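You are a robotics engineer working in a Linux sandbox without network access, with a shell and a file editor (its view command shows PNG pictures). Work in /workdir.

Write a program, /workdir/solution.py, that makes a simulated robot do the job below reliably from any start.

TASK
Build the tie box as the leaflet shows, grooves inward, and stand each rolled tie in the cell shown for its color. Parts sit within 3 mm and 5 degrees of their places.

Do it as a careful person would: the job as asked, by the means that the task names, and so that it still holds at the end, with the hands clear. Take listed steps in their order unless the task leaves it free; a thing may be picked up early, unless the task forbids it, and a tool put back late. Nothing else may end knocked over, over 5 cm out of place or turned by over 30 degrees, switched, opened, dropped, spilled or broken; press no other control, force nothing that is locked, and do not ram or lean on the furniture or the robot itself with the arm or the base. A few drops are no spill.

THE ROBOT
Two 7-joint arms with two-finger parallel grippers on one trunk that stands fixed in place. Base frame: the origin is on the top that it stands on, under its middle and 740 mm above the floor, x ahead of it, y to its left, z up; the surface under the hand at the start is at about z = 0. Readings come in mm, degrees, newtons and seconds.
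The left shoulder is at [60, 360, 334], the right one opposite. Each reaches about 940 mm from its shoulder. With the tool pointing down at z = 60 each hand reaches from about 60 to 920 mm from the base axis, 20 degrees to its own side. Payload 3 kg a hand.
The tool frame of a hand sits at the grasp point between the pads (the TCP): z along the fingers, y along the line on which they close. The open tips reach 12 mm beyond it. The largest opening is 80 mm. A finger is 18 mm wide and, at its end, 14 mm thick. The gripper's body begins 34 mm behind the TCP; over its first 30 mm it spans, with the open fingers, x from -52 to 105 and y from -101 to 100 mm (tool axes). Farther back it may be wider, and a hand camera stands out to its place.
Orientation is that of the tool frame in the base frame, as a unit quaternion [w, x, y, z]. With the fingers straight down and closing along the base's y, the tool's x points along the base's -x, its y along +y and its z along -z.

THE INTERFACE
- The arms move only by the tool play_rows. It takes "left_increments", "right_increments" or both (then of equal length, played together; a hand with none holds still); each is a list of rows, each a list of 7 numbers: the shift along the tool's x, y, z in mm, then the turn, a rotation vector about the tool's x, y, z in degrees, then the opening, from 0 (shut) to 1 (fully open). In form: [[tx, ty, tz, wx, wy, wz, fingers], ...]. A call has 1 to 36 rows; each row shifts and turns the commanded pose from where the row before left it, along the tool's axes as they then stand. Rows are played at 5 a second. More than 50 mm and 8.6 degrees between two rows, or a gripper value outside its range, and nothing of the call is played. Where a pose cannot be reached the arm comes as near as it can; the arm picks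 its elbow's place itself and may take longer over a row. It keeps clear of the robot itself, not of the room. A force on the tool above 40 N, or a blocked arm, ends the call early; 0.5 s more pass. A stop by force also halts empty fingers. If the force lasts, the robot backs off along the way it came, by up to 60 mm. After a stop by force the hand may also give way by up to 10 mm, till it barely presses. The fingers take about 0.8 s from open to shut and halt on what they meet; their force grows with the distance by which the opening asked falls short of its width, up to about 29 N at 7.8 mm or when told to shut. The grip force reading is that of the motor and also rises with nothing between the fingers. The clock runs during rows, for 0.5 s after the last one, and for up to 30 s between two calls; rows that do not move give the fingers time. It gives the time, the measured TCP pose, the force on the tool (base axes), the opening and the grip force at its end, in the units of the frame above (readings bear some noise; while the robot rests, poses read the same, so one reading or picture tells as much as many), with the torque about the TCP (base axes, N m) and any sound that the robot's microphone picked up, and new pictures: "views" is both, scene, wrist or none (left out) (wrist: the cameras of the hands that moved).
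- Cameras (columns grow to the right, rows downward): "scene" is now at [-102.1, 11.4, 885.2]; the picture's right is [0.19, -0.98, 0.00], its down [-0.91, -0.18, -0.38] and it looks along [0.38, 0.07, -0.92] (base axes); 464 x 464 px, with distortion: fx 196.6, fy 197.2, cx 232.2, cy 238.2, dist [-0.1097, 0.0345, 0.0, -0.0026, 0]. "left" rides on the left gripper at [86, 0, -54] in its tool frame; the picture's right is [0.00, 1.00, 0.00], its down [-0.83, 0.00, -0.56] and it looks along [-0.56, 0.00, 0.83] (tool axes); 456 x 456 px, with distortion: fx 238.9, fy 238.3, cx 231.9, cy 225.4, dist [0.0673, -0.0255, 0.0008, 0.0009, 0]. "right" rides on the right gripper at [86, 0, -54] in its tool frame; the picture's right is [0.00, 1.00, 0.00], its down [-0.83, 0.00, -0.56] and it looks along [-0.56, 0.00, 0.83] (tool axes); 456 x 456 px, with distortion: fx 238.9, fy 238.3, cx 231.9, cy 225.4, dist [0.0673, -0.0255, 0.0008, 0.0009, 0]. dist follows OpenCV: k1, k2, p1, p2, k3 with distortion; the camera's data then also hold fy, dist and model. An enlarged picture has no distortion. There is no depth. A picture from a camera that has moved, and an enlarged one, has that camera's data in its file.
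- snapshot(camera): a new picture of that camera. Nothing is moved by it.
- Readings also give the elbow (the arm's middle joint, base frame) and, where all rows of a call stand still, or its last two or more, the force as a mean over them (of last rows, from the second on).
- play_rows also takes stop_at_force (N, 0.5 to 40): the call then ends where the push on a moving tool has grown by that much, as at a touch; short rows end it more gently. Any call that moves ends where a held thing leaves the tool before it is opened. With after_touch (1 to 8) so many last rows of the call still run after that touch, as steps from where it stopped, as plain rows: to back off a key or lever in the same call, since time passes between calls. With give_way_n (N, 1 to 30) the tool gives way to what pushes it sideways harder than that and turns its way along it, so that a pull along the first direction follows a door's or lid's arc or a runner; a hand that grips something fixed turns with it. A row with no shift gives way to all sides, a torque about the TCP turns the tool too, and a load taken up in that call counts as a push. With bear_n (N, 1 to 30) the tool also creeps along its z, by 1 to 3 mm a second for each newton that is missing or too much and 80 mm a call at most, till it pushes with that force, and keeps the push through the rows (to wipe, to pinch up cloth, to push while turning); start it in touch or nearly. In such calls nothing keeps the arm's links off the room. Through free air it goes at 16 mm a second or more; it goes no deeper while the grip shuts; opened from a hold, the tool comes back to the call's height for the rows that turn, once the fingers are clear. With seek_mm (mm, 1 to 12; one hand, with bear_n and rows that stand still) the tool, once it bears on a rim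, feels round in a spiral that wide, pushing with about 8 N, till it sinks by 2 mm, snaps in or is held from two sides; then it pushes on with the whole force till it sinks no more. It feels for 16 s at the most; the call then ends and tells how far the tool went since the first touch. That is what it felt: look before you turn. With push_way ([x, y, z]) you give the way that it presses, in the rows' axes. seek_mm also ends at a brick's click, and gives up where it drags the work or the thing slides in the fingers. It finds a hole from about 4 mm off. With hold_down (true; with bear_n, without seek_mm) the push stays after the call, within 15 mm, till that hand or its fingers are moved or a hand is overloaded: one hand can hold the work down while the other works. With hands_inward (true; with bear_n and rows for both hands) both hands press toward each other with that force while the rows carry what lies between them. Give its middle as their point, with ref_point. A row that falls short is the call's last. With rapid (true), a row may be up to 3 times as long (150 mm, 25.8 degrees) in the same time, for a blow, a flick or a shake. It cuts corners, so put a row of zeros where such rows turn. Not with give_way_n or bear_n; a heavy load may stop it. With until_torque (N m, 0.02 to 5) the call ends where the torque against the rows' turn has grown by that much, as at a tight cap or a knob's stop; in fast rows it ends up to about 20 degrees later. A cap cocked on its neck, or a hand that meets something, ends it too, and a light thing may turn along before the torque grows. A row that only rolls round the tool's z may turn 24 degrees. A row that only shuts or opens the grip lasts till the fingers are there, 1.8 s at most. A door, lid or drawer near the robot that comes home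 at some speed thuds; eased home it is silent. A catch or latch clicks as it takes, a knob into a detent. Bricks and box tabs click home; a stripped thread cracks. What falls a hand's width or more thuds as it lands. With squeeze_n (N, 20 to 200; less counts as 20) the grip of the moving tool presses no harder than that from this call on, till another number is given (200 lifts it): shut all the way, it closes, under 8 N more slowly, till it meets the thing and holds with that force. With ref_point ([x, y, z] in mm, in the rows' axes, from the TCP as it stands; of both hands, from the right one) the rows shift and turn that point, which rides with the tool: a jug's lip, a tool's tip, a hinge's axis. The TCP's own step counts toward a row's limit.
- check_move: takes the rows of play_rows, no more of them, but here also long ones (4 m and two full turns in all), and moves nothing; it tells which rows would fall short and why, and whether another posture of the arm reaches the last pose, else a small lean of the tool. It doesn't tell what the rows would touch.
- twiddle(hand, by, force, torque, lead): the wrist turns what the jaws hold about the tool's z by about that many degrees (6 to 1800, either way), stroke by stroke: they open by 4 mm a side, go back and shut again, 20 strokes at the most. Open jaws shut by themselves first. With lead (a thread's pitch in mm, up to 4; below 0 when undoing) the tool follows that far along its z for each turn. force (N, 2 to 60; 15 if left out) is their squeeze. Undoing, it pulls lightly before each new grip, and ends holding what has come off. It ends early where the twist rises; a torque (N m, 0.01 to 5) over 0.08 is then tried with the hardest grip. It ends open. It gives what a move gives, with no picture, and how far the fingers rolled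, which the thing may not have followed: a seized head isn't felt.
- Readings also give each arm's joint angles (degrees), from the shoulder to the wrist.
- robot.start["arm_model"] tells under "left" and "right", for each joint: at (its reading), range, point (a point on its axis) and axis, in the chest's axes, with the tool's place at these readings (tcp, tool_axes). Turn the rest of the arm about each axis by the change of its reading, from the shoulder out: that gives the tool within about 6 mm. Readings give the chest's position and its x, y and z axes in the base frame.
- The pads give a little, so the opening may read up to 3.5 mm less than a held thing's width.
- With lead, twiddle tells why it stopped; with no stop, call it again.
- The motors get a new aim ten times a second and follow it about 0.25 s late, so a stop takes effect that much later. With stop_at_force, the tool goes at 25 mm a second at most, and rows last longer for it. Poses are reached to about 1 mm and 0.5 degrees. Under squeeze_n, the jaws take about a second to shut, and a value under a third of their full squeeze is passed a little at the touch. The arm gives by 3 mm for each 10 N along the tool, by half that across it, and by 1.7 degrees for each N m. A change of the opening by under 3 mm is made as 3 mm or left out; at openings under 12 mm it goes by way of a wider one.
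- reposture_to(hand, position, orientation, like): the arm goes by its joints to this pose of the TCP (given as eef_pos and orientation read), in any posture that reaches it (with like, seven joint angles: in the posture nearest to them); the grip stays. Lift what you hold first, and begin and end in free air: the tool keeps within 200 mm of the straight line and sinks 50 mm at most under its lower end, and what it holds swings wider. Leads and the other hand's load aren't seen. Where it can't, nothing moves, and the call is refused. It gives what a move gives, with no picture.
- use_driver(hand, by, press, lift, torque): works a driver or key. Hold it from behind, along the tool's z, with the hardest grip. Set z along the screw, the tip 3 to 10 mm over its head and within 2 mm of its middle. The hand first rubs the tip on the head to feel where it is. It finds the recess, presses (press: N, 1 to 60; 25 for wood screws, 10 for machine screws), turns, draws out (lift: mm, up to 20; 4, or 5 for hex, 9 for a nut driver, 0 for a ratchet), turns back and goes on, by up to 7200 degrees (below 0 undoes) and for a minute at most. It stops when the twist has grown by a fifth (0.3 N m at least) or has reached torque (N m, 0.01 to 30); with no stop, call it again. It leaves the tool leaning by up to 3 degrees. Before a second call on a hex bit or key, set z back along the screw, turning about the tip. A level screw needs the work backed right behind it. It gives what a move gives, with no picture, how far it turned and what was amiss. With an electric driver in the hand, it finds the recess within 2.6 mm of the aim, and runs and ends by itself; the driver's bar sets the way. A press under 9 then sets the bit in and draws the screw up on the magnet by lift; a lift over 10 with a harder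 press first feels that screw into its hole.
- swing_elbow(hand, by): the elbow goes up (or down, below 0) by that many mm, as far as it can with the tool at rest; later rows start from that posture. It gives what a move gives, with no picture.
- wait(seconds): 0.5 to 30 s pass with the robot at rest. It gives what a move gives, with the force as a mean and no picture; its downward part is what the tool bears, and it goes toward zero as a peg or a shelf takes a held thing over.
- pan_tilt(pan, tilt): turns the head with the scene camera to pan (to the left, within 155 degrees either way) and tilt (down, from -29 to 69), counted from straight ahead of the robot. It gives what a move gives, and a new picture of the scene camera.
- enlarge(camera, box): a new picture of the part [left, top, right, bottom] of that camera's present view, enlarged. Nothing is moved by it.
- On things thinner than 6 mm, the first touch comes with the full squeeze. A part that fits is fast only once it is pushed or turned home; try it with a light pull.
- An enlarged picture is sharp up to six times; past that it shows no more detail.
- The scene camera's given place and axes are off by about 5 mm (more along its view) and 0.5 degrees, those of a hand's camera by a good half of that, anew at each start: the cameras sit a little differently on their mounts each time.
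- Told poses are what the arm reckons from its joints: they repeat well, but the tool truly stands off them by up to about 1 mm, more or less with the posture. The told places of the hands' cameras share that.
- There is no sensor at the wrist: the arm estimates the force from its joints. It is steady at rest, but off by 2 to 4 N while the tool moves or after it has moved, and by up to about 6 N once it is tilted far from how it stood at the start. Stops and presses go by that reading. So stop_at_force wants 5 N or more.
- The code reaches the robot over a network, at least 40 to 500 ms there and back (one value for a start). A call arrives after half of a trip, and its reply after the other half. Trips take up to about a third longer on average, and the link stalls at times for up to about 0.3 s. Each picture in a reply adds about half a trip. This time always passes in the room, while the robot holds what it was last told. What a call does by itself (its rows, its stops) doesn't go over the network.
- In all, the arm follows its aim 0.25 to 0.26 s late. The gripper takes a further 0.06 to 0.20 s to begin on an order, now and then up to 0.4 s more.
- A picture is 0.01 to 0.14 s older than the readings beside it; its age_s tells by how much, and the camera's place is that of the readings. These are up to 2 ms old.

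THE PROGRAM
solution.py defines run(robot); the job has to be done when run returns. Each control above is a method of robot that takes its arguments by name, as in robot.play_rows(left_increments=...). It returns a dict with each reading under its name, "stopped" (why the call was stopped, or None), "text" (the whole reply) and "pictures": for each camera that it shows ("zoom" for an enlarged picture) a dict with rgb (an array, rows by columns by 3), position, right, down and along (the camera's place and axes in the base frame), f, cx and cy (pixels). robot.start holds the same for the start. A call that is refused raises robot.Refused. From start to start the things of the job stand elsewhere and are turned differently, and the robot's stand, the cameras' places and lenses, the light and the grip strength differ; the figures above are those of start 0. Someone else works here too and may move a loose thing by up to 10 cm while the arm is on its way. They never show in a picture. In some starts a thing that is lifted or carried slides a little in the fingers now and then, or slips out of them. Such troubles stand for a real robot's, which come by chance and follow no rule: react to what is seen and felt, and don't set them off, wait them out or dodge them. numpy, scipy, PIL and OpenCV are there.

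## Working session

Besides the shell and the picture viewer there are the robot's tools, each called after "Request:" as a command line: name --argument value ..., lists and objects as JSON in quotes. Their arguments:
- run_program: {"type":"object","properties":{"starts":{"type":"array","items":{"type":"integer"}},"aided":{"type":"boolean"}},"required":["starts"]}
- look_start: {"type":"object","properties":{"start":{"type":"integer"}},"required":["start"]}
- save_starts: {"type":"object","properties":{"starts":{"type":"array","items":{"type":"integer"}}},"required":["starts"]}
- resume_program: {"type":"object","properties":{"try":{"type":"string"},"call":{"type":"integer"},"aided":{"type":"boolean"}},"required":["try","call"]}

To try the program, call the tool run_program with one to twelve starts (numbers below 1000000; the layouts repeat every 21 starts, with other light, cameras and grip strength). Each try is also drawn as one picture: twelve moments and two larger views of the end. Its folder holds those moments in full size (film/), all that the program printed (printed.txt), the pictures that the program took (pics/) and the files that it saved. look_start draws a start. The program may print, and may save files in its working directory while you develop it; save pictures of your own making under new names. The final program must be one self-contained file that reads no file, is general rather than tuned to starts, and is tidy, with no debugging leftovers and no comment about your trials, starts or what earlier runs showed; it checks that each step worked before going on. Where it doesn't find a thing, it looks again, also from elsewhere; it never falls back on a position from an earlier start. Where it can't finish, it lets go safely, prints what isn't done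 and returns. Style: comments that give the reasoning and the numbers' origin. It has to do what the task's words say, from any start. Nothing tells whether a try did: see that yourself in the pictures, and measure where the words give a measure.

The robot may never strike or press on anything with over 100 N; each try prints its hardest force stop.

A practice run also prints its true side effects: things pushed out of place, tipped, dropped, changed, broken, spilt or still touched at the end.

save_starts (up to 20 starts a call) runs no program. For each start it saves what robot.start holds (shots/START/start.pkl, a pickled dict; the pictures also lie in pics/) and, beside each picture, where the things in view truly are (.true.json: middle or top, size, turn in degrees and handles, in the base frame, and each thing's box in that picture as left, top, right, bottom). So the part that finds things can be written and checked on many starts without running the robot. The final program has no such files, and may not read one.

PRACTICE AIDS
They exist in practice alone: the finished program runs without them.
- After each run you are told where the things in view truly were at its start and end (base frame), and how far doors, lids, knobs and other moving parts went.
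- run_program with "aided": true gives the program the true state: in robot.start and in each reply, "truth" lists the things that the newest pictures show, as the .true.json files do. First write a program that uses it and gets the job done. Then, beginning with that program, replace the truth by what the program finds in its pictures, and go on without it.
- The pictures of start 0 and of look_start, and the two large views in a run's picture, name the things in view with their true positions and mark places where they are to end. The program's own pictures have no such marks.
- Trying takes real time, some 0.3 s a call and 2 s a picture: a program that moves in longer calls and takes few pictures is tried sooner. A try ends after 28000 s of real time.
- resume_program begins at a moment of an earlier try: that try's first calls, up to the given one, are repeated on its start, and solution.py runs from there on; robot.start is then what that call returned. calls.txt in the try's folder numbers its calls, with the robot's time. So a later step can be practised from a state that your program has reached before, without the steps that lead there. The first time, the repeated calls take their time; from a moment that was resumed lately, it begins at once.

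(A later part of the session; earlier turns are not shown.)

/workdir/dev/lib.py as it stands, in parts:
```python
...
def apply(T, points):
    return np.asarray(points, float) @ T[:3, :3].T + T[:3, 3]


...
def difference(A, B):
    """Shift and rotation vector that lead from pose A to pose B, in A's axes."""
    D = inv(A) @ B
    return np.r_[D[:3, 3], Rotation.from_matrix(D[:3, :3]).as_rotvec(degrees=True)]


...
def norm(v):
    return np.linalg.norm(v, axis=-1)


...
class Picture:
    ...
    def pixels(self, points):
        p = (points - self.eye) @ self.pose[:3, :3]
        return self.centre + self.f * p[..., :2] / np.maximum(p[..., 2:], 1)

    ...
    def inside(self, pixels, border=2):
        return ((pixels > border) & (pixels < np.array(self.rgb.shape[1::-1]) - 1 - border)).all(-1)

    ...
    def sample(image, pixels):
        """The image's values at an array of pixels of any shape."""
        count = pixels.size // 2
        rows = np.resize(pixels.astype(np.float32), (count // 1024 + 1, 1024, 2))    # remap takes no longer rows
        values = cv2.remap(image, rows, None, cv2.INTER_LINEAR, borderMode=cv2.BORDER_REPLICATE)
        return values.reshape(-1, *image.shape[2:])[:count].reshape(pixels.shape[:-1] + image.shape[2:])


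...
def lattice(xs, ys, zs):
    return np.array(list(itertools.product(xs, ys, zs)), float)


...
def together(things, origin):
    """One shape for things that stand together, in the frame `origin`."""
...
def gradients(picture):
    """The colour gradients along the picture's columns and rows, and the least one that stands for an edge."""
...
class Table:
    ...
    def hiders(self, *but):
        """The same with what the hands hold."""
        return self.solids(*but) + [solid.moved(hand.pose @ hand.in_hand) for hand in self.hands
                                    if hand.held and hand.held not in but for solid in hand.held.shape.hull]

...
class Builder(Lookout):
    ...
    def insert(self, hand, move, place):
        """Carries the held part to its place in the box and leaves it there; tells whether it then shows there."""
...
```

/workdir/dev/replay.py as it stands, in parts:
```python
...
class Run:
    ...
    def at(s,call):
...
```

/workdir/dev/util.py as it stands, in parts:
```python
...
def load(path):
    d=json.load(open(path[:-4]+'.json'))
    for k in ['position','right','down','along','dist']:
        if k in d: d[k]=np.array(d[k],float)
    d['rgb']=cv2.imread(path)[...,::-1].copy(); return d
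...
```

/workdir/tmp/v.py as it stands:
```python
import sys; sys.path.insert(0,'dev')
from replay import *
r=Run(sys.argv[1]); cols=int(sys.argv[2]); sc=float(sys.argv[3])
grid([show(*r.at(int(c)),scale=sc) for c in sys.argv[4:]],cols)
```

View /workdir/tmp/m.png

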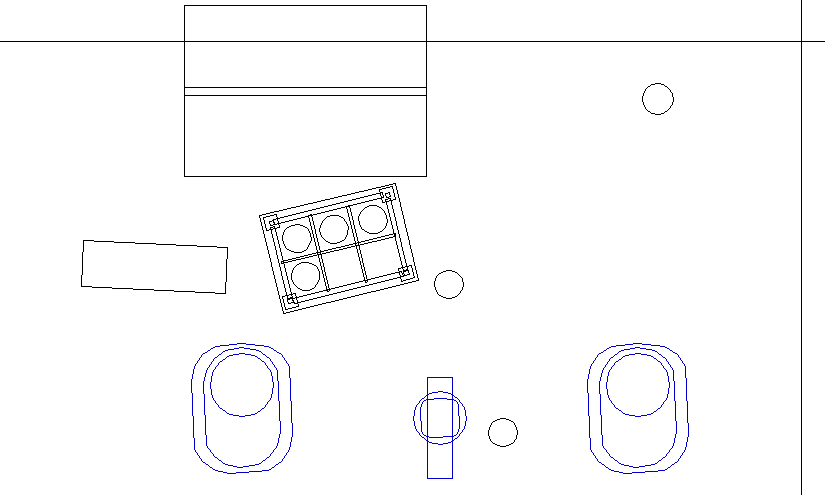

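```bash
cd /workdir && cat dev/draw.py | head -40; OMP_NUM_THREADS=1 python tmp/v.py 022_start22 3 1 497 499 501 503 509 521
```

```text
from lib import *
def draw(p,things,scale=2,solids=None,labels=None):
    im=cv2.resize(np.clip(p.rgb[...,::-1]*1.3,0,255).astype(np.uint8),None,fx=scale,fy=scale,interpolation=cv2.INTER_CUBIC)
    for i,t in enumerate(things):
        others=[s for o in things if o is not t for s in o.solids] if solids is None else solids
        pts,_=visible_edges(p,t.shape,t.pose,others,3)
        for u,v in (p.pixels(apply(t.pose,pts))+.5)*scale-.5: cv2.circle(im,(int(round(u)),int(round(v))),0 if scale<2 else 1,(255,255,0),-1)
        if len(pts) and labels:
            u,v=p.pixels(t.pose[:3,3])*scale; cv2.putText(im,labels[i],(int(u),int(v)+10),0,.45,(0,255,255),1)
    return im
def grid(ims,cols,out='/workdir/tmp/m.png'):
    h=max(i.shape[0] for i in ims); w=max(i.shape[1] for i in ims)
    ims=[np.pad(i,((0,h-i.shape[0]),(0,w-i.shape[1]),(0,0))) for i in ims]
    while len(ims)%cols: ims.append(0*ims[0])
    cv2.imwrite(out,np.vstack([np.hstack(ims[i:i+cols]) for i in range(0,len(ims),cols)]))
```

View /workdir/tmp/m.png

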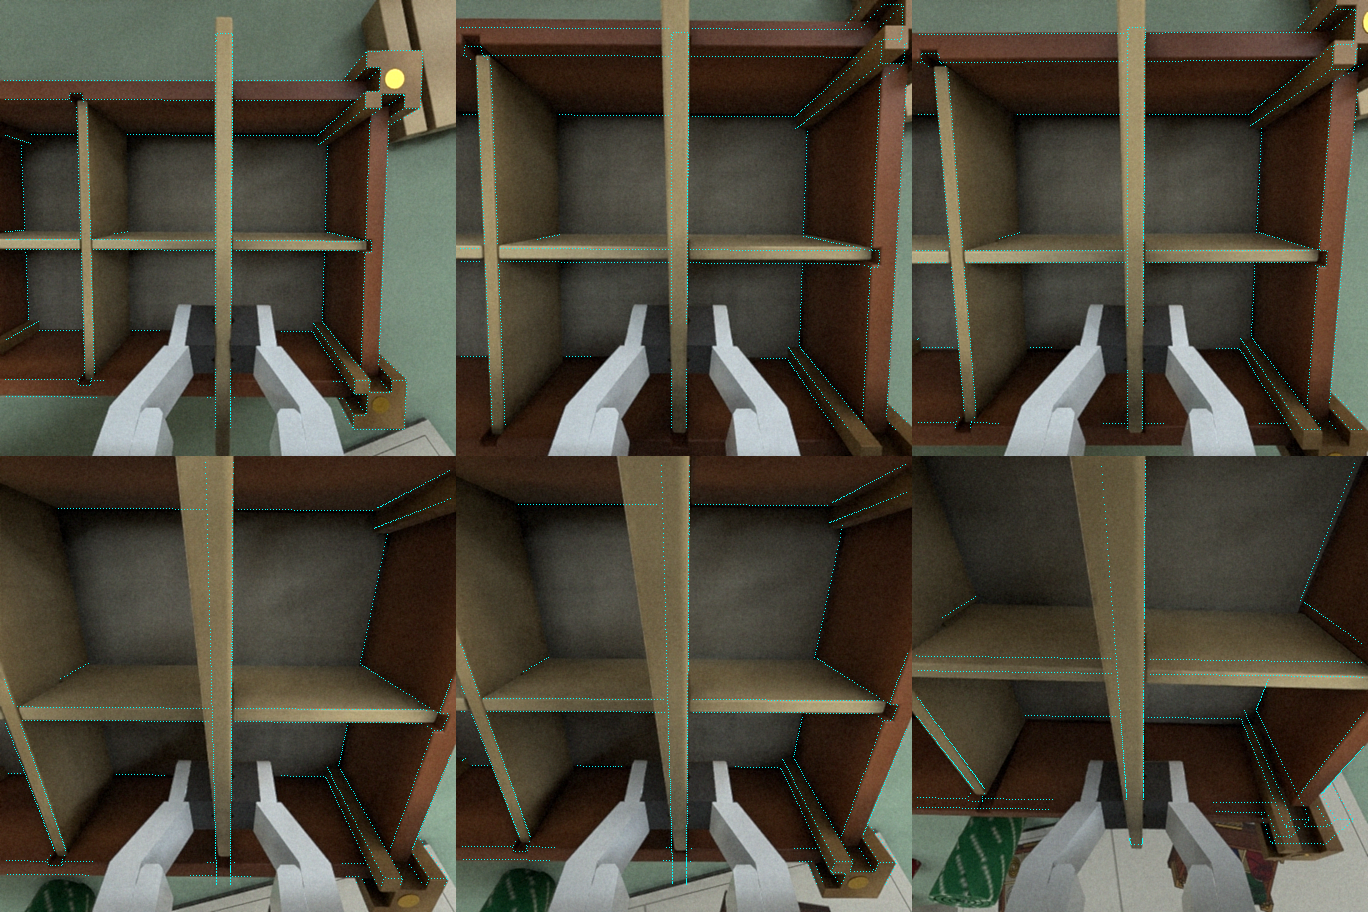

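```bash
cd /workdir && grep -n -A22 '===== cross divider' runs/022_start22/log.txt | cut -c1-150 | tail -24; sed -n '755,770p' runs/022_start22/log.txt | cut -c1-150
```

```text
--
749:===== cross divider right 108 lean 30 [29.  0. 40.] [-35.5   0. ]
750-#457 t578 rows r 2 [223.3 145.6 233.9] F [0.5 1.9 1. ] w 13.0 right joints allow a turn about the tool's z of: [200.0, -120.0] 
751-#458 t580 rep r [217. 136. 211.] [ 87.   5. -11. 132. -24.  44. -46.]  
752-#459 t581 rep r [217. 142. 185.] [ 86.  10. -11. 130. -13.  44. -18.]  
753-#460 t582 rep r [226. 179. 172.] [ 80.  18.  -8. 120.   2.  48.   6.]  
754-#461 t584 rep r [247. 257. 174.] [62. 31.  9. 98. 10. 58. 36.]  
755-#462 t586 rep r [277. 368. 173.] [62. 56.  8. 57. 23. 76. 69.]  
756-#463 t587 rep r [277. 368. 108.] [62. 62.  9. 56. 23. 71. 67.]  
757-#465 pic right [0, 0, 456, 456]
758-rack 1.0 [-0.25  0.35 -0.   -0.    0.   -0.02]
759-#466 pic right [54, 59, 397, 402]
760-  locate cross divider 1.00 True [248.22 373.15] [0.04 0.05 0.04]
761-#467 t589 rows r 1 [277.4 368.7 108.2] F [-1.4  2.   1.6] w 13.0 right joints allow a turn about the tool's z of: [50.0, -300.0] 
762-#468 t592 rows r 4 [276.9 368.6  48.3] F [-0.8  2.3  2.6] w 13.0 right joints allow a turn about the tool's z of: [60.0, -290.0] 
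763-#469 t594 rows r 2 [276.9 368.5  48.2] F [-0.3  2.3  2.5] w 5.0 right joints allow a turn about the tool's z of: [60.0, -290.0] 
764-gripped 5.0 [ 0.05 -0.01 -0.2   0.11  0.1  -0.03] [-0.3  2.3  2.5]
765-#470 t595 rows r 4 [276.6 368.3 107.6] F [0.2 0.8 0.5] w 5.0 right joints allow a turn about the tool's z of: [50.0, -300.0] 
766-#471 t596 rep r [277. 368. 159.] [62. 57.  9. 57. 22. 75. 69.]  
767-#472 t598 rep r [307. 262. 159.] [56. 37.  7. 91. 28. 63. 60.]  
768-#473 t599 rep r [325. 167. 159.] [ 56.  24.  -0. 113.  37.  55.  55.]  
769-#474 t600 rep r [325. 167. 130.] [ 58.  27.  -1. 113.  39.  53.  53.]  
770-#476 pic right [0, 0, 456, 456]
771-  load 0.96 1008 [-0.01  0.42  0.01  0.03 -1.76  0.16] 
#462 t586 rep r [277. 368. 173.] [62. 56.  8. 57. 23. 76. 69.]  
#463 t587 rep r [277. 368. 108.] [62. 62.  9. 56. 23. 71. 67.]  
#465 pic right [0, 0, 456, 456]
rack 1.0 [-0.25  0.35 -0.   -0.    0.   -0.02]
#466 pic right [54, 59, 397, 402]
  locate cross divider 1.00 True [248.22 373.15] [0.04 0.05 0.04]
#467 t589 rows r 1 [277.4 368.7 108.2] F [-1.4  2.   1.6] w 13.0 right joints allow a turn about the tool's z of: [50.0, -300.0] 
#468 t592 rows r 4 [276.9 368.6  48.3] F [-0.8  2.3  2.6] w 13.0 right joints allow a turn about the tool's z of: [60.0, -290.0] 
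#469 t594 rows r 2 [276.9 368.5  48.2] F [-0.3  2.3  2.5] w 5.0 right joints allow a turn about the tool's z of: [60.0, -290.0] 
gripped 5.0 [ 0.05 -0.01 -0.2   0.11  0.1  -0.03] [-0.3  2.3  2.5]
#470 t595 rows r 4 [276.6 368.3 107.6] F [0.2 0.8 0.5] w 5.0 right joints allow a turn about the tool's z of: [50.0, -300.0] 
#471 t596 rep r [277. 368. 159.] [62. 57.  9. 57. 22. 75. 69.]  
#472 t598 rep r [307. 262. 159.] [56. 37.  7. 91. 28. 63. 60.]  
#473 t599 rep r [325. 167. 159.] [ 56.  24.  -0. 113.  37.  55.  55.]  
#474 t600 rep r [325. 167. 130.] [ 58.  27.  -1. 113.  39.  53.  53.]  
#476 pic right [0, 0, 456, 456]
```

```bash
cd /workdir && cat > tmp/ends.py <<'E'
import sys,time; sys.path.insert(0,'dev')
from replay import *
def profile(picture,shape,pose,reach=14):
    way=np.sign(apply(inv(pose),picture.eye)[0])
    xs=np.arange(-reach,reach+.01,.125)
    pts=apply(pose,lattice(way*(shape.half[0]+xs),np.linspace(-.6,.6,5)*shape.half[1],[shape.height])).reshape(len(xs),5,3)
    px=picture.pixels(pts); du,dv,floor=gradients(picture)
    d=px[-1,2]-px[0,2]; d/=norm(d)
    g=norm((picture.sample(du,px)*d[0]+picture.sample(dv,px)*d[1]).mean(1))/picture.sample(floor,px).mean(1)
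    return xs,g*picture.inside(px).all(1),norm(px[len(xs)//2+4,2]-px[len(xs)//2-4,2])
import os
rows=[]
for d in sorted(glob.glob('runs/02[02]_start*')):
    run=os.path.basename(d); r=Run(run); last=None
    for call,st in r.st.items():
        hs=[h for h,n in zip(st['hands'],('left','right')) if n==st['hand'] and h[3] in BOARDS]
        if not hs or 'gripped' not in st: last=None; continue
        j,h,p=r.at(call); thing=h.held
        thing.pose,solids=h.pose@h.gripped,j.hiders(thing)
        shape,st0=together([thing],h.pose),h.pose@h.in_hand@inv(h.gripped)
        pose,share,length=fit([p],shape,st0,(.15,.3,.15,.1,3,.1),solids,h.pose)
        T=pose@h.gripped
        xs,g,ppm=profile(p,thing.shape,T)
        rows.append(dict(run=run,call=call,name=thing.name,first=last is None,share=share,pitch=difference(h.pose,pose)[4],xs=xs,g=g,ppm=ppm,lean=np.degrees(np.arcsin(h.gripped[0,2])),z=T[2,3]))
        last=call
pickle.dump(rows,open('tmp/ends.pkl','wb')); print(len(rows))
E
time OMP_NUM_THREADS=1 python tmp/ends.py
cat > tmp/ends2.py <<'E'
import pickle,numpy as np,cv2
rows=pickle.load(open('tmp/ends.pkl','rb'))
ims=[]
for r in rows:
    if r['first']:
        g=r['g']; ims.append(np.repeat(np.clip(np.sqrt(g/12)*255,0,255).astype(np.uint8)[None],6,0))
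im=cv2.resize(np.vstack(ims),None,fx=4,fy=1,interpolation=cv2.INTER_NEAREST); cv2.imwrite('tmp/m.png',im); print(im.shape)
E
python tmp/ends2.py
```

```text
1220
(726, 900)
real	0m49.605s
user	0m45.728s
sys	0m1.173s
```

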